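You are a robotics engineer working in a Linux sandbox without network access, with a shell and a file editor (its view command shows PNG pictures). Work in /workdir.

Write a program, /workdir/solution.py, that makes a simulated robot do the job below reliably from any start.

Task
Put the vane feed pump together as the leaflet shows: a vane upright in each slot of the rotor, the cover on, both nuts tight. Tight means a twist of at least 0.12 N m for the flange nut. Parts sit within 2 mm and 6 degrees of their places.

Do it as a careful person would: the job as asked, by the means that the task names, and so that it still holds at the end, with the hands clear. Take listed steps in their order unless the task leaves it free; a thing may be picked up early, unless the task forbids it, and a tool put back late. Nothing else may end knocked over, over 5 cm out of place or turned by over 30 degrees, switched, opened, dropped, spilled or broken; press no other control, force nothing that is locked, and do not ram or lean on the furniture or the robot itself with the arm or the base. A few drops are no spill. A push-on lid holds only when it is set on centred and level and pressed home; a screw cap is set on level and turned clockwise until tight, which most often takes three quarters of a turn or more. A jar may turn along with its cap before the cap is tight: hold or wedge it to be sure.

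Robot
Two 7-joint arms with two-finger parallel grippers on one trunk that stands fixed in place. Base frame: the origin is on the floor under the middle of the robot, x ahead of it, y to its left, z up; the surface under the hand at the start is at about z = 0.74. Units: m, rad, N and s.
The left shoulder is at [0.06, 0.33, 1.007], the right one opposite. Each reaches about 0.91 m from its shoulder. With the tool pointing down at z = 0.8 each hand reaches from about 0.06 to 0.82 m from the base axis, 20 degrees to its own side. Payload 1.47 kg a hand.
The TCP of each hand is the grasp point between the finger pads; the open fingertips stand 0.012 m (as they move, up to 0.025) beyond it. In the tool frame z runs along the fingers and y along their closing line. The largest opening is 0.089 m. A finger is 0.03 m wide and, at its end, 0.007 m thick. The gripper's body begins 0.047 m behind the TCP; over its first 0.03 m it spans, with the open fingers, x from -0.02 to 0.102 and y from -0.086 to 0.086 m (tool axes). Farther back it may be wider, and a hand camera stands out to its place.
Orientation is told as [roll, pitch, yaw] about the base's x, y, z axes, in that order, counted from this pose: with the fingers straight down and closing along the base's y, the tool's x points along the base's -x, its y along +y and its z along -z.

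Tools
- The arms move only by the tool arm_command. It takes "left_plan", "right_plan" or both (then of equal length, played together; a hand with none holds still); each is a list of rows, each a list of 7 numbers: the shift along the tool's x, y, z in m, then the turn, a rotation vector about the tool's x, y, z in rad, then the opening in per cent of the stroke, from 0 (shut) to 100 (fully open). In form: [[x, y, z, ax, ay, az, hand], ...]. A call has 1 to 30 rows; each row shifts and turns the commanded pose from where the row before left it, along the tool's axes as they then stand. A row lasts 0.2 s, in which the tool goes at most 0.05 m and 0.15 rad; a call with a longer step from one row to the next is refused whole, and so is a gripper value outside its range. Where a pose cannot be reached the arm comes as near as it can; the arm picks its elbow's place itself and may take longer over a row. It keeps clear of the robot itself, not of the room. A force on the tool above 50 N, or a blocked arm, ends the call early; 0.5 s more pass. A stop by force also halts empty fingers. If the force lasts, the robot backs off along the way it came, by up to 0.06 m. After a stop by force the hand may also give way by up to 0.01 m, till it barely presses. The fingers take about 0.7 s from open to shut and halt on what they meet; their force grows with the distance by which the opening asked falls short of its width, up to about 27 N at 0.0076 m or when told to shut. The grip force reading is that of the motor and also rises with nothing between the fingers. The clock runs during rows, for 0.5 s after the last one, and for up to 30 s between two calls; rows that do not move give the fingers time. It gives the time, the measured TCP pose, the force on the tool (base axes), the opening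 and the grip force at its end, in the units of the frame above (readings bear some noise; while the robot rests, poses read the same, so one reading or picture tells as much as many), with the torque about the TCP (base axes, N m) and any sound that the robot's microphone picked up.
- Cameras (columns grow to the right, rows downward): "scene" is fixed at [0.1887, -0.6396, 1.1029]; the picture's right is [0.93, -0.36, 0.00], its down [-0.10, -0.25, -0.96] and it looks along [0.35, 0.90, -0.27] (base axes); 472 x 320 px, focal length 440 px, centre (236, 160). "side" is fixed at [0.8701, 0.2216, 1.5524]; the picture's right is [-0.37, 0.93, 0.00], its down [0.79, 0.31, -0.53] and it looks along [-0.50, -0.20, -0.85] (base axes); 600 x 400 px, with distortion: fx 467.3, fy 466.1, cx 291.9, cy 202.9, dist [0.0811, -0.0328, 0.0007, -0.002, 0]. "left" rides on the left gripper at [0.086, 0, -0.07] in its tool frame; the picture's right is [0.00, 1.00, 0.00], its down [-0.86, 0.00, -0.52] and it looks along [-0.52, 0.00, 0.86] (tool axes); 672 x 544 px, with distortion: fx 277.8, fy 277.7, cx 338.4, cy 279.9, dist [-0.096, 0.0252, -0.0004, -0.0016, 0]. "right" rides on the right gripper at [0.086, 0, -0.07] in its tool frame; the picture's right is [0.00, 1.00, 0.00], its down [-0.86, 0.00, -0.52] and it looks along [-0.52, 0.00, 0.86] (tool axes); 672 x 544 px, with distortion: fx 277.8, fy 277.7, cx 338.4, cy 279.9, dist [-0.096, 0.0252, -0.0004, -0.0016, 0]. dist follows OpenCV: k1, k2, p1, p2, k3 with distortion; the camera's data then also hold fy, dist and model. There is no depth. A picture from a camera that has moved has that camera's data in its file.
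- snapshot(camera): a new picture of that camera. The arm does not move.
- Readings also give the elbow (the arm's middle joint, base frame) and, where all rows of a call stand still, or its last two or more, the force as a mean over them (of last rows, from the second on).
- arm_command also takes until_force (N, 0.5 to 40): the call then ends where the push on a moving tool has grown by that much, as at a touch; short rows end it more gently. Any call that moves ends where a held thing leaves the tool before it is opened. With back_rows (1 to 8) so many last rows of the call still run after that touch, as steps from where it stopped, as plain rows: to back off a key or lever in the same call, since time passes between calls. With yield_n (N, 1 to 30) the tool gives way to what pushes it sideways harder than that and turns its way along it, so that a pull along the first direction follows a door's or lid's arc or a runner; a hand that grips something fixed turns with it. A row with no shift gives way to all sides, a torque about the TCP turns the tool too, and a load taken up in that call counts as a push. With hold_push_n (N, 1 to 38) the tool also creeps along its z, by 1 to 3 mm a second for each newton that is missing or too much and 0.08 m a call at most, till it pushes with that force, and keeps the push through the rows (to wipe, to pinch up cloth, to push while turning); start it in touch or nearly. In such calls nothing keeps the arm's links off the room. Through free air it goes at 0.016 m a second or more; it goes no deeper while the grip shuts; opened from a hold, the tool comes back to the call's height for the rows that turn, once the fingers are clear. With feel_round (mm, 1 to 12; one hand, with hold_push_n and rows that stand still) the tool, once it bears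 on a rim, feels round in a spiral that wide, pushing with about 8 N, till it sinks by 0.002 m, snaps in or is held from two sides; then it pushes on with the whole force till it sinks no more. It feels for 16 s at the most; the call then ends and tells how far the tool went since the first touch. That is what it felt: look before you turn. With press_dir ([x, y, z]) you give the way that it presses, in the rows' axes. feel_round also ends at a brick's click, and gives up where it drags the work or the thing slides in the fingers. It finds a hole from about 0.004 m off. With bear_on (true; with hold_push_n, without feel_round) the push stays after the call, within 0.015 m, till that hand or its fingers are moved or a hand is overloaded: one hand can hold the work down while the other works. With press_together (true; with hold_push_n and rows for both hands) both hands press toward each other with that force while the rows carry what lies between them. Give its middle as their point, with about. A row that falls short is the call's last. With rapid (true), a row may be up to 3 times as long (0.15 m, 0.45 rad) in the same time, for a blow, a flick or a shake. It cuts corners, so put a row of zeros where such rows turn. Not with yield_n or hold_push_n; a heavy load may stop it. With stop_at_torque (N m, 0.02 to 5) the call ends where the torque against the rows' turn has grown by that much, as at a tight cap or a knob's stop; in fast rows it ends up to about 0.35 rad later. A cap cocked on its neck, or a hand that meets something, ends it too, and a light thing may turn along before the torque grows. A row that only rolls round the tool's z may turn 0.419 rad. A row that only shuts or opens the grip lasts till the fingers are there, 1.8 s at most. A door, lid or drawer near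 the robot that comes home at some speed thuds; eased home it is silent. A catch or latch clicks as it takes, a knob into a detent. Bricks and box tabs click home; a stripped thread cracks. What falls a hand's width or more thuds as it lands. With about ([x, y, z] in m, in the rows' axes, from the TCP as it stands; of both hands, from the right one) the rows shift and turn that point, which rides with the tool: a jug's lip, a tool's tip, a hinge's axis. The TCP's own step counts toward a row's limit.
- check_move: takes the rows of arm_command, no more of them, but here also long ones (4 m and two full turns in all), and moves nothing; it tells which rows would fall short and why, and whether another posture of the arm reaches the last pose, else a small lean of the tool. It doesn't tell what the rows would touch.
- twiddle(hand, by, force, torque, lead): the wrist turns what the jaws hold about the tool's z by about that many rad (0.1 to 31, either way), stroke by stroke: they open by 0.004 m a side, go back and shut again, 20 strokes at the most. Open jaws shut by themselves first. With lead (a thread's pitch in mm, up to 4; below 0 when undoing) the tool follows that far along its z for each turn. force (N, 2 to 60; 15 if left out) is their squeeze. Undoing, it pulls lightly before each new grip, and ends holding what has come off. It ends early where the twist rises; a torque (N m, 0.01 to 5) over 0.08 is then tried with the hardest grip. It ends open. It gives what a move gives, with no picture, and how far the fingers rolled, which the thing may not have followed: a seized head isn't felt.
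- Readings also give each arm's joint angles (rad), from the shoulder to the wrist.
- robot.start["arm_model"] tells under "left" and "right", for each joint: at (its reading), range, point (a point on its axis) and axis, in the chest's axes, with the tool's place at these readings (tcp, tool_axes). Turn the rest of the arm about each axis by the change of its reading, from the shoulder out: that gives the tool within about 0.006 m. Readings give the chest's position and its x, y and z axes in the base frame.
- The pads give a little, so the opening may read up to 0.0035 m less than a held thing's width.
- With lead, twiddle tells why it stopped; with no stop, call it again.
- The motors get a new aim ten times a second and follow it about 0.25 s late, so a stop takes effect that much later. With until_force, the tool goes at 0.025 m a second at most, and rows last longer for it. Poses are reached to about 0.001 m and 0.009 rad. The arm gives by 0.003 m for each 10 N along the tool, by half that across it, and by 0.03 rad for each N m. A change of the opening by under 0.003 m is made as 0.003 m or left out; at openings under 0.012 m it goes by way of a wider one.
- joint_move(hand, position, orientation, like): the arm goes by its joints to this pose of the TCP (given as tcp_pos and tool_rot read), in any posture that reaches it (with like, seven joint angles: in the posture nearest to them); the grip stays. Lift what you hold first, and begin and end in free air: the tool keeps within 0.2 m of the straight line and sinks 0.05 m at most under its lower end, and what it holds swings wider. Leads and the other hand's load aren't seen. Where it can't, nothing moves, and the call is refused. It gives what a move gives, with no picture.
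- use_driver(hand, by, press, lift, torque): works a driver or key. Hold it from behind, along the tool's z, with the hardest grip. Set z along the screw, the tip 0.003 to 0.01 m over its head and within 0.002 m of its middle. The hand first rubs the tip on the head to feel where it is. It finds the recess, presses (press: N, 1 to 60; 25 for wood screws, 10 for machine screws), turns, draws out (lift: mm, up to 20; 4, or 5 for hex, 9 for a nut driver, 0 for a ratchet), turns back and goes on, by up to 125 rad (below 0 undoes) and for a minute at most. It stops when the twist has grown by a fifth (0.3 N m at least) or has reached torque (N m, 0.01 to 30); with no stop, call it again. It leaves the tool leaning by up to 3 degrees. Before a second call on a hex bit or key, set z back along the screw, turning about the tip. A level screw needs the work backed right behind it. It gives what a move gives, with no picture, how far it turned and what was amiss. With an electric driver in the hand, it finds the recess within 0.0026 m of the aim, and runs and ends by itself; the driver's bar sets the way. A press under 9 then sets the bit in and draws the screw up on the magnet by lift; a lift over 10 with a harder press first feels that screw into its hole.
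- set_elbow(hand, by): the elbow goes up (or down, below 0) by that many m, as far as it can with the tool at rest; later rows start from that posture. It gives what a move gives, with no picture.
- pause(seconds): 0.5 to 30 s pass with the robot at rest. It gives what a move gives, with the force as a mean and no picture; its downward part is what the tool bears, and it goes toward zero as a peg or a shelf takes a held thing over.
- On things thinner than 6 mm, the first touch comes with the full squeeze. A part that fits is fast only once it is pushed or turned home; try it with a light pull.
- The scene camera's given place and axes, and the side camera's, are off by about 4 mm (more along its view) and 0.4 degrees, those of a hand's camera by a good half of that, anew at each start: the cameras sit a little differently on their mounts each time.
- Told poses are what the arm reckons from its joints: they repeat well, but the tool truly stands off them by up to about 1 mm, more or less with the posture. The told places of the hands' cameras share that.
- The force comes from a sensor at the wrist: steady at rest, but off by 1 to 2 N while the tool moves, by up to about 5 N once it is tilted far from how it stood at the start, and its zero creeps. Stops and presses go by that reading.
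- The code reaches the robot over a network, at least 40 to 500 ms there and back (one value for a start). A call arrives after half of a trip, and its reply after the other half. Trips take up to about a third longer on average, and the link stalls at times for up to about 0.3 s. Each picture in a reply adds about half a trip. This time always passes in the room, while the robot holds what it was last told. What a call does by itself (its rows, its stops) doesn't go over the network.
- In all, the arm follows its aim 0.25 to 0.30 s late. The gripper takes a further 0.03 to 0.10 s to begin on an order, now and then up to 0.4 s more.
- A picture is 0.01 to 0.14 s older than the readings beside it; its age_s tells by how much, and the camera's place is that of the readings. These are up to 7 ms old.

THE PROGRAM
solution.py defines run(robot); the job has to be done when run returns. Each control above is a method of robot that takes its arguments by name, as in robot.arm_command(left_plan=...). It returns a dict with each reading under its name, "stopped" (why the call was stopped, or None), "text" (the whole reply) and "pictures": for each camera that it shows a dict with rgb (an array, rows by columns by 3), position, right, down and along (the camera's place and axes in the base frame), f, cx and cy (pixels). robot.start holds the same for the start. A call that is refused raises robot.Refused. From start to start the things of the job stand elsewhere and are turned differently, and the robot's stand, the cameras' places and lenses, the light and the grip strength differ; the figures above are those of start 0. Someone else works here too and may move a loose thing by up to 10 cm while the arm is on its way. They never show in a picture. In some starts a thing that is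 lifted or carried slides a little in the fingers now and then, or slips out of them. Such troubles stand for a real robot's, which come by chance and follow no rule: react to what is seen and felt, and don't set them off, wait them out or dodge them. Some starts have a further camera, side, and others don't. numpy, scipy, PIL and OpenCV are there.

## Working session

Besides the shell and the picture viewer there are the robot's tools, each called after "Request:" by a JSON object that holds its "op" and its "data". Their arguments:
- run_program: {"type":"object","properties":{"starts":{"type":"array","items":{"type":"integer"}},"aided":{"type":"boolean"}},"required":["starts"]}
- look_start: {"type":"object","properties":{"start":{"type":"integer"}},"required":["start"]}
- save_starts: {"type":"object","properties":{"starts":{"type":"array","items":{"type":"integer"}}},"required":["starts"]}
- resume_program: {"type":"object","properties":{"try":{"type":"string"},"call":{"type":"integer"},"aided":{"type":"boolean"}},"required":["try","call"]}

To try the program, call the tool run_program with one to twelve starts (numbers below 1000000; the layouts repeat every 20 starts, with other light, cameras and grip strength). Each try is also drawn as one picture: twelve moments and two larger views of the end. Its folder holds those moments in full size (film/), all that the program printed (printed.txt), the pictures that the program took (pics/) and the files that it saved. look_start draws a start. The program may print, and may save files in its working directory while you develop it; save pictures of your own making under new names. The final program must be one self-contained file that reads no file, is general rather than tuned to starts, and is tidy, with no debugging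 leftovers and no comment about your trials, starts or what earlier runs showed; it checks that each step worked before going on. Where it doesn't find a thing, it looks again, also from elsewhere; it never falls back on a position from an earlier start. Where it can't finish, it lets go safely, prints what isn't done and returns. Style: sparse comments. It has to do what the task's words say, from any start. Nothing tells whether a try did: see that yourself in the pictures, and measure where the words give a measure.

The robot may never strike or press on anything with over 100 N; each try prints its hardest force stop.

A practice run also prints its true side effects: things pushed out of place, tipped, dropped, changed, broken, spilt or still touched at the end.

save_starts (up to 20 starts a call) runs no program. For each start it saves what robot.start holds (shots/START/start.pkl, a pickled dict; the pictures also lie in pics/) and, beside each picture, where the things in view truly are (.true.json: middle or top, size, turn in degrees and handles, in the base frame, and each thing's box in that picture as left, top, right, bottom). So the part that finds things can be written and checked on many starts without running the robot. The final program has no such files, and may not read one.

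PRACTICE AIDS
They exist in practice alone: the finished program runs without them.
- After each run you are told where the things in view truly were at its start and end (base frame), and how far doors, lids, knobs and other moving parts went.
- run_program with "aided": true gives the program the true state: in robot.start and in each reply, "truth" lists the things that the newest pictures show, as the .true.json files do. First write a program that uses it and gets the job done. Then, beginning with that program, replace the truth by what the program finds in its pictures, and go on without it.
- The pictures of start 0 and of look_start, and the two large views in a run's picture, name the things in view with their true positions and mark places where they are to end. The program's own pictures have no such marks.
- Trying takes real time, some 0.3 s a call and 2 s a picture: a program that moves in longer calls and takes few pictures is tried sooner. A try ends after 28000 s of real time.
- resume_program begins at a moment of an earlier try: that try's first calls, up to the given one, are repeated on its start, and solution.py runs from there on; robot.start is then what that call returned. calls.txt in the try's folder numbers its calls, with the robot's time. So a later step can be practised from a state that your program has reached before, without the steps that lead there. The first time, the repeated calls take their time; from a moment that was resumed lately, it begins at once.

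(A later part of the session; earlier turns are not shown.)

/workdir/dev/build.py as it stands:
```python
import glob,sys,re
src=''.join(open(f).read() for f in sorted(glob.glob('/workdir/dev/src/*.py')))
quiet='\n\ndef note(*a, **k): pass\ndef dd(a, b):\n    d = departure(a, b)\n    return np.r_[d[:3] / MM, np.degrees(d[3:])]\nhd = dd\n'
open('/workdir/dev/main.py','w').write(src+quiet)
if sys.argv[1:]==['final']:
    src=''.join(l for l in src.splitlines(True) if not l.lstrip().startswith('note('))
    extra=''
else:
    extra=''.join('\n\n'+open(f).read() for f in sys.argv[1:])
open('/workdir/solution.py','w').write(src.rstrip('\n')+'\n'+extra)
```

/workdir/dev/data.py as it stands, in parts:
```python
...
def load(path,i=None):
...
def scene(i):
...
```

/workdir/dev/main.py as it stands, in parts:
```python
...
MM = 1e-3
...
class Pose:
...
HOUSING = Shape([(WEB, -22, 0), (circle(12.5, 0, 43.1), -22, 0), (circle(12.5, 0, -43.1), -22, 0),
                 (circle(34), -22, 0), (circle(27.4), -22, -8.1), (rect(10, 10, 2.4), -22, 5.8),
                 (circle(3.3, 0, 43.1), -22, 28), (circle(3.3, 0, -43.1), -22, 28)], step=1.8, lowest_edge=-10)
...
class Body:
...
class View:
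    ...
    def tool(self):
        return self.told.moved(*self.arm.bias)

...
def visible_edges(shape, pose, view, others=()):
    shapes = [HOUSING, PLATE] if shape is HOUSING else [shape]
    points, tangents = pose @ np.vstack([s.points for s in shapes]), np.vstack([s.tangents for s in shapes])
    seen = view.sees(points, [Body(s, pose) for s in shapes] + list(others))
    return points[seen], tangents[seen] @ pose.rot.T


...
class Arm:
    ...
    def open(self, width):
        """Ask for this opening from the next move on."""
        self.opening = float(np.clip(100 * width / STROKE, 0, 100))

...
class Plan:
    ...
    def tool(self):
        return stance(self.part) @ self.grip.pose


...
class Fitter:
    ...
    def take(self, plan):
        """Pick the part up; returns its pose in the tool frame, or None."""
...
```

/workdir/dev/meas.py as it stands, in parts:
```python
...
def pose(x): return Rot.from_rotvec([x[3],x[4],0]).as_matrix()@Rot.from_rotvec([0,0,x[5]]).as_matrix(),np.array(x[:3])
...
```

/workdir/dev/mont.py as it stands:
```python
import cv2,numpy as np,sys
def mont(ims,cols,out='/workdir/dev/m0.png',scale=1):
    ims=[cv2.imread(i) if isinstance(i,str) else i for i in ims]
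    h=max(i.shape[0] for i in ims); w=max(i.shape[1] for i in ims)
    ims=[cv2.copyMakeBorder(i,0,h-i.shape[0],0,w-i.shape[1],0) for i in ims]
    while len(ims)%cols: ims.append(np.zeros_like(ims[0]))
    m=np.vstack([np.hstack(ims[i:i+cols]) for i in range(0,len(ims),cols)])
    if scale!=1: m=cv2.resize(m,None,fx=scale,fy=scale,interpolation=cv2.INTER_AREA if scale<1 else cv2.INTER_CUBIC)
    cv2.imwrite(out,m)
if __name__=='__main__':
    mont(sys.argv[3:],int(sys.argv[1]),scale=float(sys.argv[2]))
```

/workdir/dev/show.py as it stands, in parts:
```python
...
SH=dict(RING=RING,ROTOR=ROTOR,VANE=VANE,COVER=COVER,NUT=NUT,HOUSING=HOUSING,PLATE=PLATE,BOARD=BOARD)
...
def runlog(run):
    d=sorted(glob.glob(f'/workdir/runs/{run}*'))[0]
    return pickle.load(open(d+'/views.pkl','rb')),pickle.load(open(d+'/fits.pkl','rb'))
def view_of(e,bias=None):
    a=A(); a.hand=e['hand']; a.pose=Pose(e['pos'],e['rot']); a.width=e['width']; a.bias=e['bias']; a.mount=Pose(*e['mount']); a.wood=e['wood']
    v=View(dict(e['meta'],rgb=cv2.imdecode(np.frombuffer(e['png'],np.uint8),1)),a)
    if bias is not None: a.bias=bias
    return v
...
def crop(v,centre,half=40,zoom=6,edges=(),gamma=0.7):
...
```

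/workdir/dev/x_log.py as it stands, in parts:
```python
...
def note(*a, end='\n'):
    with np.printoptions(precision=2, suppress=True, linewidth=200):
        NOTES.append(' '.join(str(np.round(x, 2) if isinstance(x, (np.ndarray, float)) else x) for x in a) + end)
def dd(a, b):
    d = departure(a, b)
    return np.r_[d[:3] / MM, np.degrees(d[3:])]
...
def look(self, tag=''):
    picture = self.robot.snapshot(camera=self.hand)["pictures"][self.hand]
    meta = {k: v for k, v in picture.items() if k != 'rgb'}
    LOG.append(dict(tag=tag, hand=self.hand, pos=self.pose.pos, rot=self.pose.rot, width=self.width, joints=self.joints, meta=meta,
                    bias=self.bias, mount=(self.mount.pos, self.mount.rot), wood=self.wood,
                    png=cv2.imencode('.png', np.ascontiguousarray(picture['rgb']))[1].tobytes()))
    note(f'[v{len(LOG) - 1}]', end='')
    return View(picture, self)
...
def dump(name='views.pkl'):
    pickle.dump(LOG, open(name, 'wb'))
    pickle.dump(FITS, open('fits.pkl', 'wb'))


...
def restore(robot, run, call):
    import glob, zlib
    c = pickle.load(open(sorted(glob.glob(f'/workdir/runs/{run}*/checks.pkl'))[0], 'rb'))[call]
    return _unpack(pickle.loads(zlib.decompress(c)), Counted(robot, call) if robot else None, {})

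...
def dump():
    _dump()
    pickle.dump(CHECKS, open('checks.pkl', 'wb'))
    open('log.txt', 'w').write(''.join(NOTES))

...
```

```bash
cd /workdir/dev; ./lg 015_start37 'NUT' | head -20; ./lg 015_start37 'NUT plan_shift' 26 | cut -c1-170; python3 - <<'E'
import json,glob
t=json.load(open(sorted(glob.glob('/workdir/shots/17/pics/*side*true.json')+glob.glob('/workdir/shots/17/*/*true.json'))[0]))
for x in (t if isinstance(t,list) else t['things']): print({k:v for k,v in x.items() if k!='box'})
E
```

```text
<181>FLANGE NUT plan_stand right [385.93 -117.91 748.49] cost 0.77 grip 0 lift 0.0
FLANGE NUT plan_fit right [521.54 75.36 832.3] cost 3.03 grip 0.7 lift 0.0
<222>FLANGE NUT plan_shift right [445.15 -149.32 747.97] cost 4.8 grip 4.0 lift 0.0
FLANGE NUT plan_shift left [444.64 -149.81 747.48] cost 6.5 grip 4.9 lift 0.0
FLANGE NUT plan_shift left [446.86 -151.9 747.56] cost 8.21 grip 4.0 lift 0.0
FLANGE NUT plan_shift right [446.51 -158.73 748.03] cost 7.13 grip 4.0 lift 0.0
FLANGE NUT plan_shift right [445.69 -158.93 748.19] cost 8.35 grip 4.0 lift 0.0
FLANGE NUT plan_shift left [445.94 -159.31 747.64] cost 9.77 grip 4.0 lift 0.0
FLANGE NUT plan_shift left [445.88 -158.71 748.37] cost 11.09 grip 4.0 lift 0.0
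FLANGE NUT plan_shift left [447.09 -158.86 748.75] cost 13.25 grip 6.7 lift 0.0
FLANGE NUT plan_shift left [445.01 -149.59 748.04] cost 13.28 grip 6.7 lift 0.0
FLANGE NUT plan_shift right [445.02 -149.96 748.5] cost 14.17 grip 4.0 lift 0.0
FLANGE NUT plan_shift right [444.45 -150.42 747.86] cost 16.06 grip 6.8 lift 0.0
FLANGE NUT plan_shift left [444.52 -150.01 747.04] cost 15.78 grip 4.0 lift 0.0
<222>FLANGE NUT plan_shift right [445.15 -149.32 747.97] cost 4.8 grip 4.0 lift 0.0
<222>[v44] locate [-0.43 0.12 0.45 0. -1.48 0.25] 0.69
[v45] locate [-0.08 -0.53 0.12 0. -0.26 0.04] 0.66
 at part [0.31 -0.13 1.01 -0.07 0.17 -0.22] False
 gripped 0.0 17.8 [-0.3 0.7 7.8]
FLANGE NUT plan_shift left [444.64 -149.81 747.48] cost 6.5 grip 4.9 lift 0.0
<232>[v46] locate [2.31 0.52 1.43 -0. 2.72 -0.47] 0.54
[v47] locate [-0.02 -0.11 0.52 0. 1.28 -0.22] 0.78
 at part [0.28 -0.31 0.54 0.16 0.11 -0.15] False
 gripped 0.0 17.8 [-0.4 -0.5 6.4]
FLANGE NUT plan_shift left [446.86 -151.9 747.56] cost 8.21 grip 4.0 lift 0.0
<243>[v48] not there [-0.67 0.61 3.59 -0. 5.01 -0.86] 0.46
 spot flange nut [446.51 -158.73 748.03] 99.69 0.63
FLANGE NUT plan_shift right [446.51 -158.73 748.03] cost 7.13 grip 4.0 lift 0.0
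<245>[v49] locate [-0.1 0.27 1.08 0. -2.31 0.39] 0.7
[v50] locate [0.19 0.02 -0.29 0. -0.08 0.01] 0.63
 at part [6. 2.23 -6.44 -0.07 0.17 -0.16] True
FLANGE NUT plan_shift right [445.69 -158.93 748.19] cost 8.35 grip 4.0 lift 0.0
<254>[v51] locate [0.31 0.28 -0.22 0. -1.29 0.22] 0.64
[v52] locate [0.08 -0.87 0.09 0.01 -1.04 0.18] 0.59
 at part [-0.44 0.15 -3.06 0.12 -0.23 -0.16] True
FLANGE NUT plan_shift left [445.94 -159.31 747.64] cost 9.77 grip 4.0 lift 0.0
<263>[v53] locate [-0.71 0.47 -0.14 -0. 2.41 -0.41] 0.74
[v54] locate [0.1 0.26 0.05 0. -0.82 0.14] 0.73
 at part [0.92 -1.27 -0.55 -0.09 -0.23 0.08] False
 gripped 0.0 17.8 [0.3 -0.2 -0.4]
{'name': 'liner ring', 'centre': [0.489, 0.217, 0.761], 'size': [0.054, 0.054, 0.018], 'yaw': -136.0, 'tilt': 0, 'foot_top_z': [0.752, 0.77]}
{'name': 'slotted rotor', 'centre': [0.402, 0.234, 0.761], 'size': [0.039, 0.039, 0.018], 'yaw': 95.0, 'tilt': 0, 'foot_top_z': [0.752, 0.77]}
{'name': 'bronze vane', 'centre': [0.631, 0.028, 0.749], 'size': [0.011, 0.006, 0.018], 'yaw': 36.0, 'tilt': 0, 'foot_top_z': [0.74, 0.758]}
{'name': 'bronze vane', 'centre': [0.381, 0.118, 0.749], 'size': [0.011, 0.006, 0.018], 'yaw': -121.0, 'tilt': 0, 'foot_top_z': [0.74, 0.758]}
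{'name': 'bronze vane', 'centre': [0.528, -0.119, 0.761], 'size': [0.011, 0.006, 0.018], 'yaw': 72.0, 'tilt': 0, 'foot_top_z': [0.752, 0.77]}
{'name': 'bronze vane', 'centre': [0.57, -0.131, 0.761], 'size': [0.011, 0.006, 0.018], 'yaw': -161.0, 'tilt': 0, 'foot_top_z': [0.752, 0.77]}
{'name': 'feed pump cover', 'centre': [0.407, 0.018, 0.77], 'size': [0.111, 0.068, 0.037], 'yaw': 65.0, 'tilt': 0, 'foot_top_z': [0.752, 0.789]}
{'name': 'flange nut', 'centre': [0.385, -0.119, 0.748], 'size': [0.018, 0.018, 0.012], 'yaw': 76.0, 'tilt': 92, 'foot_top_z': [0.736, 0.76]}
{'name': 'flange nut', 'centre': [0.445, -0.15, 0.748], 'size': [0.018, 0.018, 0.012], 'yaw': 88.0, 'tilt': 101, 'foot_top_z': [0.738, 0.758]}
{'name': 'brown carton left bottom flap', 'centre': [0.425, -0.245, 0.748], 'handles': [[0.395, -0.269, 0.749]], 'moves': 'turns', 'axis': [0.0, -1.0, 0.03], 'pivot': [0.463, -0.245, 0.748], 'now': 0.0, 'shut_open': [90.0, 0.0]}
{'name': 'feed pump housing', 'centre': [0.545, 0.075, 0.795], 'size': [0.14, 0.11, 0.086], 'yaw': -90.0, 'tilt': 0, 'foot_top_z': [0.752, 0.838]}
{'name': 'short job board', 'centre': [0.51, 0.075, 0.746], 'size': [0.42, 0.22, 0.012], 'yaw': -90.0, 'tilt': 0, 'foot_top_z': [0.74, 0.752]}
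{'name': 'brown carton front bottom flap', 'centre': [0.421, -0.275, 0.742], 'handles': [[0.391, -0.241, 0.742]], 'moves': 'turns', 'axis': [0.0, 1.0, 0.0], 'pivot': [0.459, -0.275, 0.742], 'now': 0.0, 'shut_open': [90.0, 0.0]}
{'name': 'brown carton left wall', 'centre': [0.51, -0.245, 0.748], 'moves': 'turns', 'axis': [-1.0, 0.0, 0.0], 'pivot': [0.51, -0.32, 0.749], 'now': 2.0, 'shut_open': [90.0, 0.0]}
{'name': 'brown carton', 'centre': [0.51, -0.275, 0.742], 'size': [0.21, 0.101, 0.004], 'yaw': -90.0, 'tilt': 0, 'foot_top_z': [0.74, 0.743]}
{'name': 'brown carton left top flap', 'centre': [0.595, -0.245, 0.748], 'handles': [[0.625, -0.245, 0.748]], 'moves': 'turns', 'axis': [0.0, 1.0, -0.03], 'pivot': [0.557, -0.245, 0.748], 'now': 0.0, 'shut_open': [90.0, 0.0]}
```

```bash
cd /workdir/dev; cat > x_t.py <<'E'
def run(robot):
    import traceback
    fitter, name, plan = restore(robot, '015_start37', 222)
    robot = fitter.robot
    inner = Arm.grip
    def grip(self, width):
        self.look()
        for w in ((20, 17, 14, 11, 8, 0) if width == 0 else (width / MM,)):
            inner(self, w * MM)
            note('w', w, self.width / MM, self.force, self.pose.pos / MM, robot.last[self.hand + '_finger_force'], robot.last[self.hand + '_moment'])
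            self.look()
    Arm.grip = grip
    note(plan.tool.pos / MM, plan.tool.rot, plan.opening / MM, dd(plan.tool, plan.part.pose))
    try:
        fitter.take(plan)
    except Exception as e:
        note(traceback.format_exc())
    finally:
        dump()
E
python3 build.py x_log.py x_t.py; ls -d ../runs/015_start37*
```

```text
../runs/015_start37
```

Request:
{"op": "resume_program", "data": {"try": "015_start37", "call": 222}}

```text
start 37: the program ran to its end; ended at 354 s after 24 calls; force stops 0; side effects: none; picture: runs/016_start37/film.png
truly, at the start (base frame, m): liner ring middle [0.489, 0.217, 0.761], turned -136.0 degrees; slotted rotor middle [0.402, 0.234, 0.761], turned 95.0 degrees; bronze vane middle [0.631, 0.028, 0.749], turned 36.0 degrees; bronze vane middle [0.381, 0.118, 0.749], turned -121.0 degrees; bronze vane middle [0.528, -0.119, 0.761], turned 72.0 degrees; bronze vane middle [0.57, -0.131, 0.761], turned -161.0 degrees; feed pump cover middle [0.407, 0.018, 0.77], turned 65.0 degrees; flange nut middle [0.385, -0.119, 0.748], turned 76.0 degrees; flange nut middle [0.445, -0.15, 0.748], turned 88.0 degrees; brown carton left bottom flap middle [0.425, -0.245, 0.748], turned to 0.0 degrees (shut 90.0, open 0.0); brown carton left wall middle [0.51, -0.245, 0.748], turned to 2.0 degrees (shut 90.0, open 0.0); brown carton front bottom flap middle [0.421, -0.275, 0.742], turned to 0.0 degrees (shut 90.0, open 0.0); brown carton middle [0.51, -0.275, 0.742], turned -90.0 degrees; brown carton left top flap middle [0.595, -0.245, 0.748], turned to 0.0 degrees (shut 90.0, open 0.0); brown carton front top flap middle [0.599, -0.275, 0.742], turned to 0.0 degrees (shut 90.0, open 0.0); brown carton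 back bottom flap middle [0.421, -0.425, 0.751], turned to 0.0 degrees (shut 90.0, open 0.0)
truly, at the end (base frame, m): liner ring middle [0.545, 0.075, 0.811], turned -173.0 degrees; slotted rotor middle [0.548, 0.075, 0.811], turned 90.0 degrees; bronze vane middle [0.548, 0.089, 0.811], turned 91.0 degrees; bronze vane middle [0.562, 0.075, 0.811], turned -180.0 degrees; bronze vane middle [0.548, 0.061, 0.811], turned 91.0 degrees; bronze vane middle [0.533, 0.075, 0.811], turned -179.0 degrees; feed pump cover middle [0.545, 0.076, 0.83], turned 90.0 degrees; flange nut middle [0.545, 0.032, 0.835], turned 31.0 degrees; flange nut middle [0.446, -0.151, 0.748], turned 88.0 degrees; brown carton left bottom flap middle [0.425, -0.245, 0.748], turned to 0.0 degrees (shut 90.0, open 0.0); brown carton left wall middle [0.51, -0.245, 0.748], turned to 2.0 degrees (shut 90.0, open 0.0); brown carton front bottom flap middle [0.421, -0.275, 0.742], turned to 0.0 degrees (shut 90.0, open 0.0); brown carton middle [0.51, -0.275, 0.742], turned -90.0 degrees; brown carton left top flap middle [0.595, -0.245, 0.748], turned to 0.0 degrees (shut 90.0, open 0.0); brown carton front top flap middle [0.599, -0.275, 0.742], turned to 0.0 degrees (shut 90.0, open 0.0); feed pump housing middle [0.545, 0.075, 0.795], turned -90.0 degrees
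truly, parts that move: brown carton left bottom flap turns from 90 (shut) to 0 (open) degrees: 0 at the start, 0 to 0 on the way, 0 at the end; brown carton left wall turns from 90 (shut) to 0 (open) degrees: 2 at the start, 2 to 2 on the way, 2 at the end; brown carton front bottom flap turns from 90 (shut) to 0 (open) degrees: 0 at the start, 0 to 0 on the way, 0 at the end; brown carton left top flap turns from 90 (shut) to 0 (open) degrees: 0 at the start, 0 to 0 on the way, 0 at the end; brown carton front top flap turns from 90 (shut) to 0 (open) degrees: 0 at the start, 0 to 0 on the way, 0 at the end; brown carton back bottom flap turns from 90 (shut) to 0 (open) degrees: 0 at the start, 0 to 0 on the way, 0 at the end; brown carton back wall turns from 90 (shut) to 0 (open) degrees: 178 at the start, 178 to 178 on the way, 178 at the end
```

```bash
cd /workdir/dev; ./lg 016_start37; python3 show.py 016_start37 2:45:n 3:45:n 4:45:n 5:45:n 6:45:n 8:45:n
```

```text
[445.15 -149.52 779.58] [[0.01 1. -0.]
 [0.96 -0.01 -0.3]
 [-0.3 0. -0.96]] 25.8 [9.53 0. 30.14 -49.11 -49.11 79.95]
<222>[v0] locate [-0.18 0.19 0.52 0. -1.17 0.2] 0.74
[v1] locate [-0.13 -0.34 0.06 0. -0.14 0.02] 0.71
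 at part [0.15 -0.12 1.32 -0.13 0.06 -0.24] False
[v2]w 20 19.7 [-0.3 -0.6 0.5] [444.3 -150.3 778.03] 0.0 [0.13, -0.02, 0.02]
[v3]w 17 16.7 [-0.4 -0.7 0.4] [444.3 -150.3 778.03] 0.1 [0.14, -0.03, 0.02]
[v4]w 14 15.0 [-0.3 -0.7 1.7] [444.4 -150.2 778.43] 1.5 [0.16, -0.04, 0.03]
[v5] !236 arm_command {'stopped': 'stopped in row 2 (right hand): the held thing left the tool; the commanded pose is now the measured one', 'stopped in row 2 (right hand)': 'the held thing left the tool; the commanded pose is now
w 11 10.5 [-0.4 -0.7 1.] [446.1 -148. 781.83] 0.0 [0.15, -0.03, 0.02]
[v6]w 8 8.8 [-0.1 -0.8 1.] [446.2 -147.8 782.03] 0.1 [0.16, 0.01, 0.0]
[v7]w 0 0.0 [-0.2 -0.6 2.1] [446. -147.6 782.73] 21.9 [0.17, 0.02, 0.0]
[v8] gripped 0.0 17.8 [-0.2 -0.6 2.1]
[v9]w 25.8 25.8 [-0.1 -0.8 0.6] [445.9 -147.6 782.53] 0.0 [0.14, 0.0, 0.01]
[v10]
```

View /workdir/dev/m0.png

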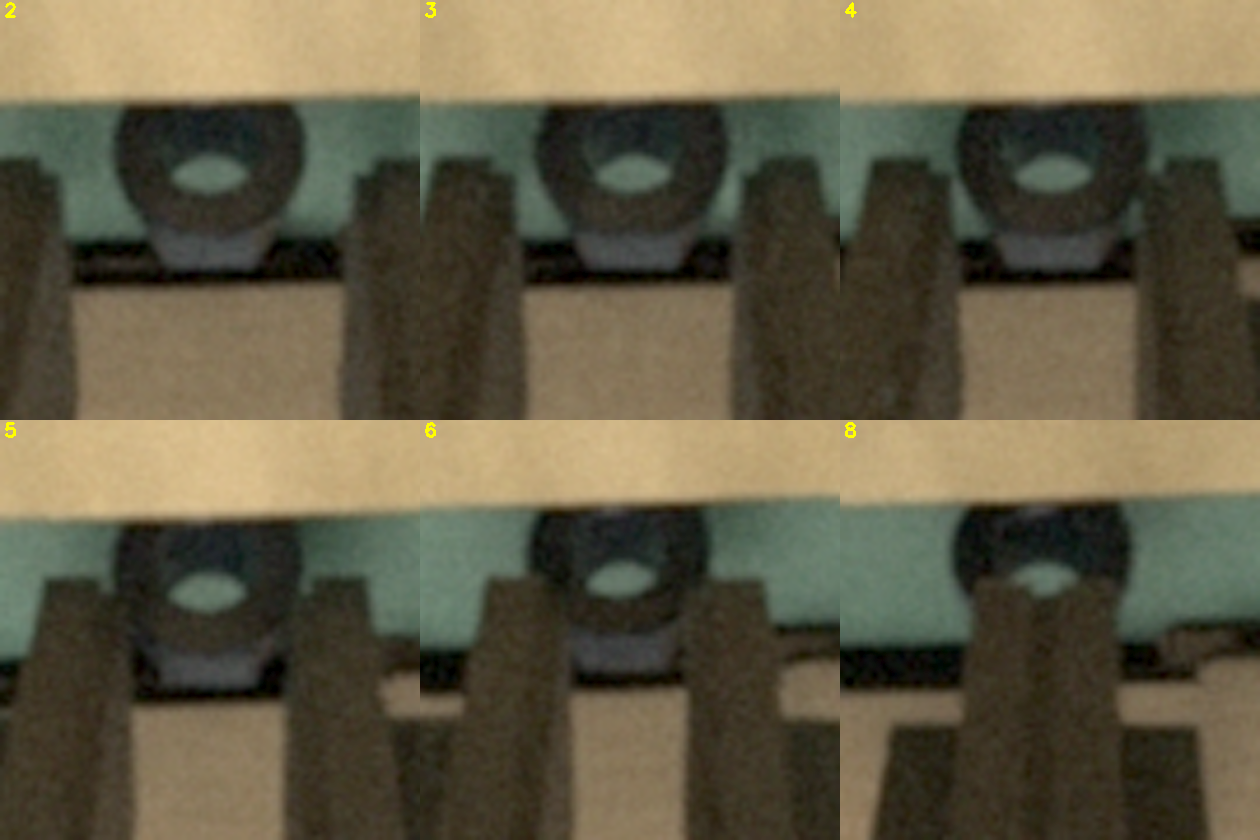

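```bash
cd /workdir/dev; for r in 014_start0 015_start27 015_start29 015_start31 015_start37; do echo "== $r"; ./lg $r 'plan_fit|housing|down|check|TIGHTEN' | sed -E 's/<[0-9]+>//g; s/\[v[0-9]+\]//' | awk '/plan_fit/{printf "\n%s %s:", substr($1,1,3), ($3=="plan_fit"?$4:$3)} /^ *housing/{printf " H%s %s %s s%s", $2,$3,$4,$NF} /down/{printf " D%s %s %s", $2,$3,$4} /check/{printf " C%s %s %s s%s/%s", $2,$3,$4,$8,$9} /TIGHTEN/{printf "\nT %s %s %s %s %s", $2,$4,$5,$6,$NF}'; echo; done
```

```text
== 014_start0

LIN left: D[-0.04 -0.45 0.22 C[0.55 0.14 0.08 s0.68/0.81
ROT left: D[-0.52 -0.29 -8.15 C[0.34 0. -0.02 s0.8/0.79
VAN left: D[0.35 0.08 -8.43 C[-0.11 0.13 -0. s0.63/0.72
VAN left: D[0.04 0.21 -8.26 C[0.31 0.06 0.01 s0.88/0.78
VAN right: D[0.14 0.2 -7.92 C[-0.57 -0.63 0.04 s0.77/0.71
VAN left: D[0.03 0.09 -6.06 C[0.16 0.05 -0.01 s0.77/0.77
COV left: D[0.25 -0.35 0.21 C[0.1 -0.42 -0.27 s0.73/0.74
FLA left: D[1.02 0.51 -8.19 C[0.11 -0.88 -0.01 s0.84/0.76 Ddown [-1.07 0.1 Ddown [1.21 0.29
FLA left:
FLA left: D[0.43 0.06 -8.92 C[-0.12 0.14 -0.03 s0.78/0.87
T left [0.53 -0.28 0.56 0.83
T left [0.16 0.13 -0.11 0.73
T left [0.51 0.01 0.58 0.72
T left [0.31 0.22 0.06 0.68
== 015_start27

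LIN left: H[0.21 0.02 -0.15 s0.72 D[0.11 -0.23 0.24 C[0.08 -0.62 -0.03 s0.71/0.74
ROT left: H[0.11 -0.36 -0.36 s0.68 D[-0.37 0.32 -7.96 C[-0.02 -0.35 0.08 s0.64/0.77
VAN left: H[0.65 -0.01 0.16 s0.65 D[-0.17 -0.26 -8.31 C[-0.05 -0.09 0.01 s0.8/0.74
VAN left: H[0.24 0.06 -0.01 s0.71 D[0.72 -0.33 -8.01 C[-0.73 -0.29 -0.01 s0.68/0.77
VAN left: H[-0.09 -0.2 0.06 s0.69 D[0.16 -0.42 -8.91 C[-0.07 -0.58 -0. s0.67/0.75 Ddown [0.19 0.23
VAN left: H[-0.13 0.32 -0.38 s0.72 D[0.78 -0.03 -8.29 C[-0.63 -0.29 -0.01 s0.71/0.83
COV left:
COV left: H[0.32 -0.34 -1.74 s0.74 D[0.29 -0.47 -1.54 C[-0.75 0.69 -0.13 s0.68/0.75
FLA right: H[-0.02 -1.88 -2.15 s0.76 D[0.19 -0.34 -19.15 H[0.06 -1.9 -1.59 s0.74 D[0.15 0.14 -18.61 C[1.45 0.6 0.02 s0.79/0.7
FLA right: H[-0.17 0.32 -0.44 s0.63 D[0.31 -0.23 -8.89 C[0.19 -0.37 0.14 s0.74/0.7
T right [-0.53 -1.22 -1.64 0.74
T right [0.1 -0.02 -0.42 0.64
T right [0.08 -0.88 -1.14 0.77
T right [0.06 0.28 -0.12 0.72
== 015_start29

LIN left: H[0.49 -0.17 0.34 s0.7 D[-0.02 0.03 0.59 C[0.53 -0.33 -0. s0.63/0.74
ROT left: H[0.09 -0.18 -0.15 s0.65 D[-0.28 0.01 -8.48 C[0.05 -0.06 0.07 s0.73/0.69
VAN left: H[0.38 0.08 0.39 s0.63 D[-0.52 0.13 -9.36 C[0.33 -0.29 -0. s0.75/0.73
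VAN right: H[-0.03 -0.07 -0.21 s0.66 D[0.49 -0.49 -8.03 C[-1.16 -0.6 -0.03 s0.67/0.77
VAN right: H[0.05 0.24 0.05 s0.82 D[-0.07 -0.1 -4.17 C[-0.3 -0.17 0.01 s0.65/0.78 Ddown [-0.65 1.14 Ddown [-0.84 0.05
VAN right: H[0.32 -0.31 -0.18 s0.74 D[0.13 0.04 -7.59 C[0.33 -0.33 -0.02 s0.8/0.8
COV right: H[0.28 -0.19 -0.23 s0.64 D[0.86 -0.04 -0.19 C[0.11 -0.04 -0.53 s0.7/0.66
FLA right: H[0.3 -1.48 -0.45 s0.72 D[1.23 -0.75 -8.38 C[0.54 -0.67 0. s0.86/0.63
FLA right:
FLA right: H[0.24 -0.31 0.19 s0.73 D[0.05 0.28 -7.45 C[0.02 -0.17 0.17 s0.82/0.87
T right [0.52 -1.45 -1.39 0.78
T right [0.75 -0.14 -0.04 0.68
T right [0.52 -1.29 -1.19 0.78
T right [0.71 0.04 0.2 0.78
== 015_start31

LIN left: H[0.02 -0.19 -0.35 s0.73 D[0.38 -0.16 -0.1 C[0.63 -0.13 -0.01 s0.7/0.81
ROT left: H[-0.04 -0.18 -0.31 s0.72 D[-0.01 -0.01 -7.88 C[-0.1 0.18 -0.01 s0.79/0.76
VAN left: H[-0.05 -0.18 0.07 s0.68 D[-0.35 0.02 -8.36 C[-0.24 -0.53 -0.01 s0.81/0.76
VAN left: H[-0.28 -0.07 -0.19 s0.65 D[0.27 -0.43 -8.24 C[-0.02 -0.3 0.02 s0.84/0.73
VAN right: H[-0.02 -0.79 -0.77 s0.74 D[1.13 -0.38 -5.63 C[-0.02 -0.51 0.02 s0.66/0.81 Ddown [-0.8 -0.01
VAN right: H[-0.12 0.08 -0.26 s0.68 D[-0.22 -0.02 -8.24 C[-1.23 -0.26 -0.03 s0.7/0.79
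COV right: H[-0.1 0.06 -0.39 s0.69 D[-0.05 0.38 0.39 C[0.4 -0.09 -0.67 s0.77/0.77
FLA right: H[-0.18 -1.5 -0.64 s0.83 D[0.43 0.5 -16.81 H[-0.09 -1.38 -0.16 s0.79 D[-0.03 -0.14 -16.34 C[0.36 -0.73 0.06 s0.8/0.68 Ddown [0.35 -0.8
FLA right: H[0.18 -0.12 0.32 s0.88 D[0.43 -0.04 -7.18 C[0.13 -0.14 0.14 s0.85/0.97
T right [-0.05 -1.49 -0.65 0.79
T right [0.26 -0.29 -0.47 0.7
T right [0.4 0.12 0.26 0.65
T right [0.23 -0.24 -0.52 0.77
== 015_start37

LIN left: H[-0.02 -0.02 0.03 s0.83 D[0.69 -0.06 0.22 C[0.85 -0. 0.08 s0.69/0.84
ROT left: H[0.14 0.14 -0.2 s0.75 D[0.11 -0.14 -7.36 C[-0.21 -0.17 -0.06 s0.81/0.82
VAN left: H[-0.16 -0.19 0.37 s0.71 D[-0.46 0.17 -7.55 C[0.62 -0.18 0.03 s0.84/0.77
VAN right: H[-0.14 -0.16 -0.4 s0.68 D[0.53 -0.15 -8.41 C[0.82 -0.21 -0.01 s0.81/0.8
VAN right: H[0.38 -0.02 -0.19 s0.65 D[-0.38 -0.78 -8.99 C[-0.06 0.01 0.02 s0.73/0.71
VAN right: H[-0.16 0.09 -0.37 s0.7 D[-0.64 -0.17 -4.57 C[-0.47 0.09 0.03 s0.56/0.79
COV right: H[-0.03 0.01 -0.38 s0.77 D[-0.5 -0.47 0.25 C[0.3 -0.32 -0.45 s0.71/0.75 Ddown [0.66 -0.83
FLA right: H[-0.16 -0.27 -0.42 s0.73 D[0.05 0.27 -7.23 C[0.42 -0.12 -0. s0.75/0.92
```

```bash
cd /workdir/dev; ./lg 015_start31 'FLANGE NUT plan_fit' 14 | cut -c1-150; cat > t_h.py <<'E'
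from show import *
L,F=runlog(sys.argv[1]); ims=[]
for k in map(int,sys.argv[2:]):
    v=view_of(L[k]); f=[f for f in F if f['at']==k and f['shape']=='HOUSING'][0]
    O=[Body(SH[n],Pose(p,r)) for n,p,r in f['others']]
    E=[visible_edges(HOUSING,Pose(*f[w]),v,O)[0] for w in ('pose','start')]
    ims.append(crop(v,f['pose'][0],160,2,E))
mont(ims,2)
E
k=$(./lg 015_start31 'housing' | grep -E ' -1.5 ' | head -1 | sed -E 's/.*\[v([0-9]+)\].*/\1/'); echo $k
```

```text
<200>FLANGE NUT plan_fit right [399.89 180.71 757.99] cost 1.15 grip 0.0 lift 0.0
<200>[v40] locate [0.15 0.22 1.05 -0. 0. 2.38] 0.8
[v41] locate [0.01 0.18 -0.36 -0. -0. -2.15] 0.82
 at part [0.06 -0.22 0.88 0. -0.11 -0.07] False
 gripped 14.0 14.0 [-0.6 -0.4 0.6]
<209>[v42] in hand [0.12 -0.03 0.42 -0.15 0.19 0.11] 0.67
 housing [-0.18 -1.5 -0.64 0. 0.01 -0.04] 0.83
 stray [-0.48 0.55 0.]
 down [0.43 0.5 -16.81 -0.05 0.19 0.04] True [-1. -0.2 0.3] 14.0
[v43] in hand [0. -0.02 -0.01 -0.07 0.15 0.01] 0.67
 housing [-0.09 -1.38 -0.16 0. 0. -0.03] 0.79
 stray [-0.43 -0.41 0.]
 down [-0.03 -0.14 -16.34 -0.22 -0.18 0.07] True [-0.6 -0.3 0.2] 14.0
 !218 arm_command {'stopped': 'stopped in row 2 (right hand): it sank and bears again, or is held from two sides; the commanded pose is now the measur
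housing [-0.18 -1.5 -0.64 0. 0.01 -0.04] 0.83
```

```bash
cd /workdir/dev; ./lg 015_start31 'felt'; ./lg 015_start27 'felt'; python3 t_h.py 015_start31 42 45
```

```text
 felt [0.6 -0.89 -7.24 -0.45 1.54 0.24] 
 felt [2.36 -1.39 -9.84 -0.32 -0. -0.1] 2]Traceback (most recent call last):
  File "/workdir/dev/t_h.py", line 4, in <module>
    v=view_of(L[k]); f=[f for f in F if f['at']==k and f['shape']=='HOUSING'][0]
                       ~~~~~~~~~~~~~~~~~~~~~~~~~~~~~~~~~~~~~~~~~~~~~~~~~~~~~~^^^
IndexError: list index out of range
```

View /workdir/dev/m0.png

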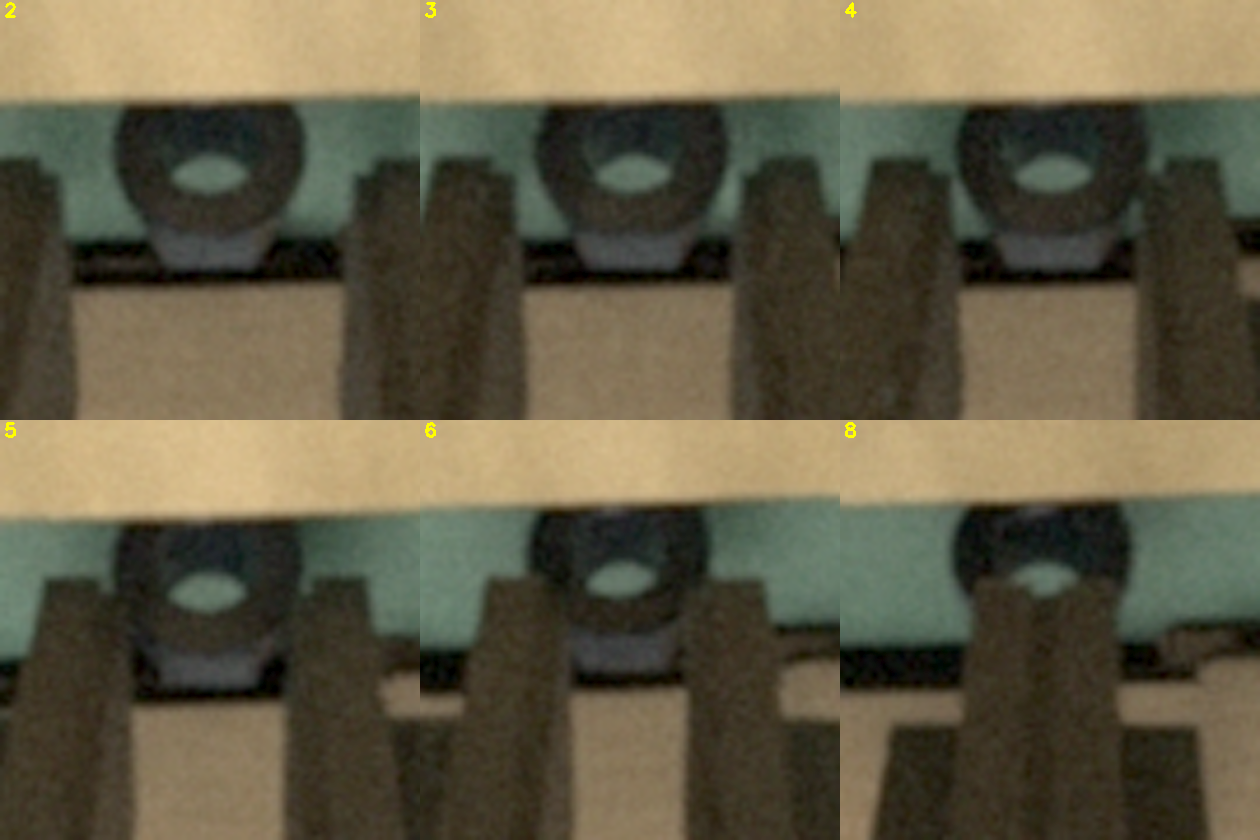

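```bash
cd /workdir/dev; python3 t_h.py 015_start31 42 47 && echo ok
```

```text
Traceback (most recent call last):
  File "/workdir/dev/t_h.py", line 4, in <module>
    v=view_of(L[k]); f=[f for f in F if f['at']==k and f['shape']=='HOUSING'][0]
                       ~~~~~~~~~~~~~~~~~~~~~~~~~~~~~~~~~~~~~~~~~~~~~~~~~~~~~~^^^
IndexError: list index out of range
```

View /workdir/dev/m0.png

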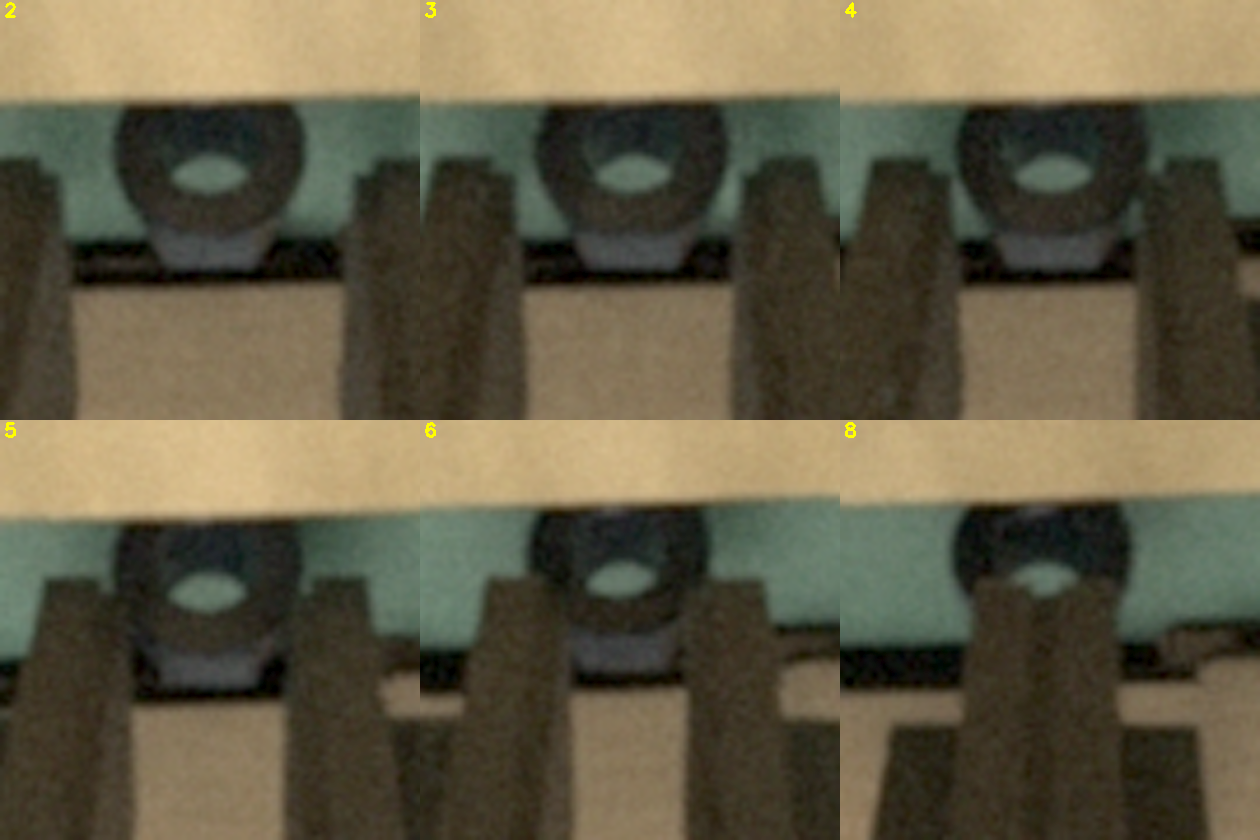

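```bash
cd /workdir/dev; ./lg 015_start31 'TIGHTEN' | cut -c1-60; python3 t_h.py 015_start31 42 43 && echo ok
```

```text
<264>[v51]TIGHTEN right 7.46 [-0.05 -1.49 -0.65 0.01 0.01 -0
<279>[v52]TIGHTEN right 6.98 [0.26 -0.29 -0.47 -0. 0.01 0.01
<294>[v53]TIGHTEN right 0.15 [0.4 0.12 0.26 -0.01 -0.01 -0.1
<305>[v54]TIGHTEN right 0.28 [0.23 -0.24 -0.52 -0. 0. -0.06]
ok
```

View /workdir/dev/m0.png

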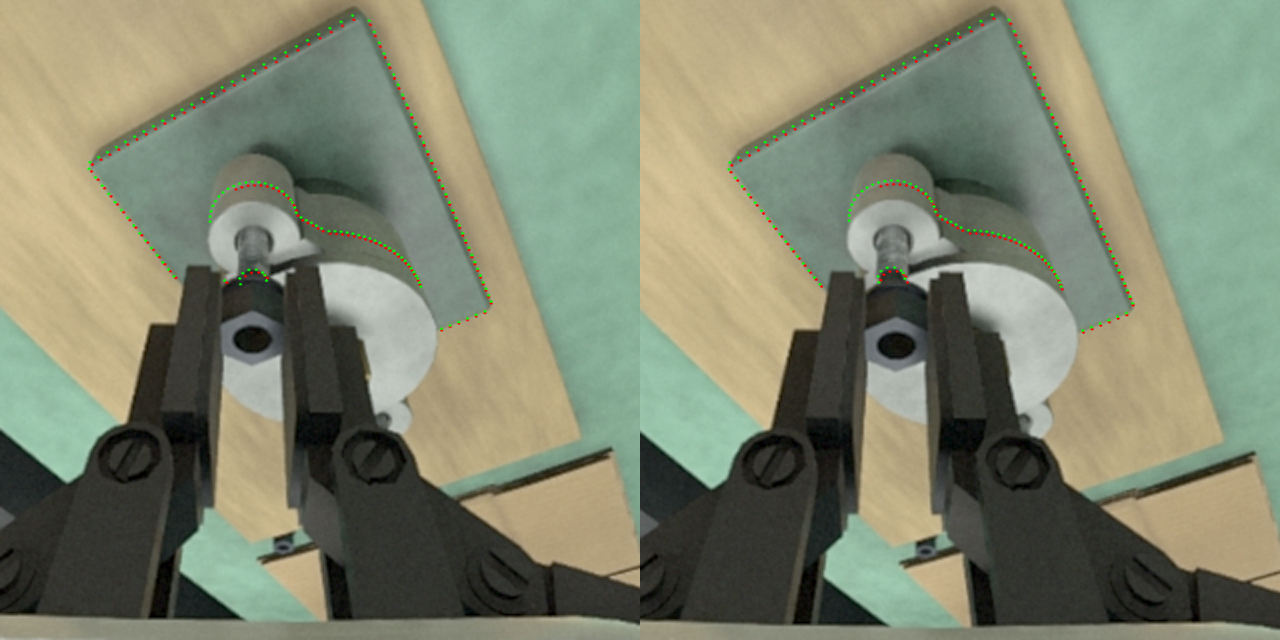

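```bash
cd /workdir/dev; for r in 014_start0 015_start29; do ./lg $r 'TIGHTEN' 40 | grep -E 'TIGHTEN|twiddle|height|pressed' | sed -E 's/the twist at the wrist rose to the torque asked for/TORQUE/; s/; the commanded.*now the measured one//' | cut -c1-120; echo; done; python3 - <<'E'
from mont import mont
import cv2,glob
ims=[cv2.imread(sorted(glob.glob(f'/workdir/shots/{i}/pics/*scene.png'))[0]) for i in (0,3,7,12,15,18)]
mont(ims,3)
E
```

```text
<263>[v52]TIGHTEN left 7.92 [0.53 -0.28 0.56 0.01 -0. 0.3] 0.83
 twiddle 16.0 16.0 7 None [0. 0.3 0.4]
 height [-1.38 -0.11 -4.82 0.75 0.4 17.01]
 twiddle 16.0 16.0 7 None [0.4 0.3 0.4]
 height [-1.14 -0.49 -2.52 0.36 0.23 34.09]
 twiddle 15.7 7.54 5 TORQUE [0.2 0.2 0.3]
 height [-1.12 -0.27 -0.42 0.85 -0.37 53.11]
 pressed -0.97 False [-1.9 2.2 7.4] 10.3
<278>[v53]TIGHTEN left 7.78 [0.16 0.13 -0.11 0.01 0. 0.24] 0.73
 twiddle 16.0 16.0 7 None [0.5 0.3 0.4]
 height [-0.66 -0.38 -4.08 0.02 -0.11 16.97]
 twiddle 16.0 16.0 7 None [0.5 0. 0.6]
 height [-0.24 0.09 -1.08 1.05 -0.65 34.39]
 twiddle 8.45 4.99 4 TORQUE [0.2 0. 0.6]
 height [-0.23 -0.13 -0.08 -0.19 -0.09 140.55]
 pressed 0.09 True [0.2 0.1 1.5] 10.3
<293>[v54]TIGHTEN left 0.0 [0.51 0.01 0.58 -0.01 -0.01 0.18] 0.72
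 twiddle 3.02 3.02 2 None [0.3 -0.1 0.7]
 height [-0.58 -0.38 0.91 0.27 0.16 172.69]
 twiddle 3.02 0.75 2 TORQUE [0.4 -0.1 0.6]
 height [-0.73 -0.63 0.01 0.05 0.16 57.]
 pressed -0.9 False [-2.1 1.6 7.5] 10.8
<306>[v55]TIGHTEN left 0.09 [0.31 0.22 0.06 0.01 -0.01 0.24] 0.68
 twiddle 3.45 0.35 2 TORQUE [0.4 0.1 0.8]
 height [-0.15 -0.07 -0.51 0.2 -0.07 30.49]
 pressed -0.18 False [-0.7 0.7 7.1] 10.3

<272>[v53]TIGHTEN right 8.03 [0.52 -1.45 -1.39 -0.01 -0.01 -0.03] 0.78
 twiddle 16.0 16.0 7 None [-0.2 -0.1 0.2]
 height [0.43 -1.28 -4.98 -1.02 -0.56 16.75]
 twiddle 16.0 16.0 7 None [0.1 0. 0.5]
 height [0.59 -0.72 -2.08 0.17 0.23 34.05]
 twiddle 13.46 6.65 5 TORQUE [-0.1 -0.2 0.3]
 height [0.52 -0.79 -1.08 -0.1 -0.18 6.84]
 pressed 1.18 True [0.1 -0.4 1.3] 9.9
<287>[v54]TIGHTEN right 7.0 [0.75 -0.14 -0.04 0.01 0. 0.09] 0.68
 twiddle 16.0 16.0 7 None [0.1 0. 0.6]
 height [-0.69 -0.29 -4.93 0.5 -0.62 17.32]
 twiddle 16.0 16.0 7 None [0.1 0. 0.6]
 height [-0.73 -0.57 -2.03 -0.83 -0.07 34.05]
 twiddle 13.2 5.86 5 TORQUE [0. 0.2 0.3]
 height [-0.62 0.13 -0.63 0.46 -0.31 -31.27]
 pressed 0.03 True [-0.1 -0.1 1.1] 10.2
<302>[v55]TIGHTEN right 1.18 [0.52 -1.29 -1.19 -0.01 -0.01 -0.1] 0.78
 twiddle 8.97 0.04 2 TORQUE [0.1 0.1 0.3]
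 height [0.17 -0.49 -1.08 0.23 0.02 9.53]
 pressed 0.98 True [-0.1 -0.4 1.5] 10.2
<313>[v56]TIGHTEN right 0.03 [0.71 0.04 0.2 0.01 -0.01 -0.06] 0.78
 twiddle 3.17 1.55 4 TORQUE [0.2 0.3 0.3]
 height [-0.37 0.41 -0.19 0.27 0.01 59.16]
 pressed -0.41 True [-0.3 -0.2 1.2] 10.2
```

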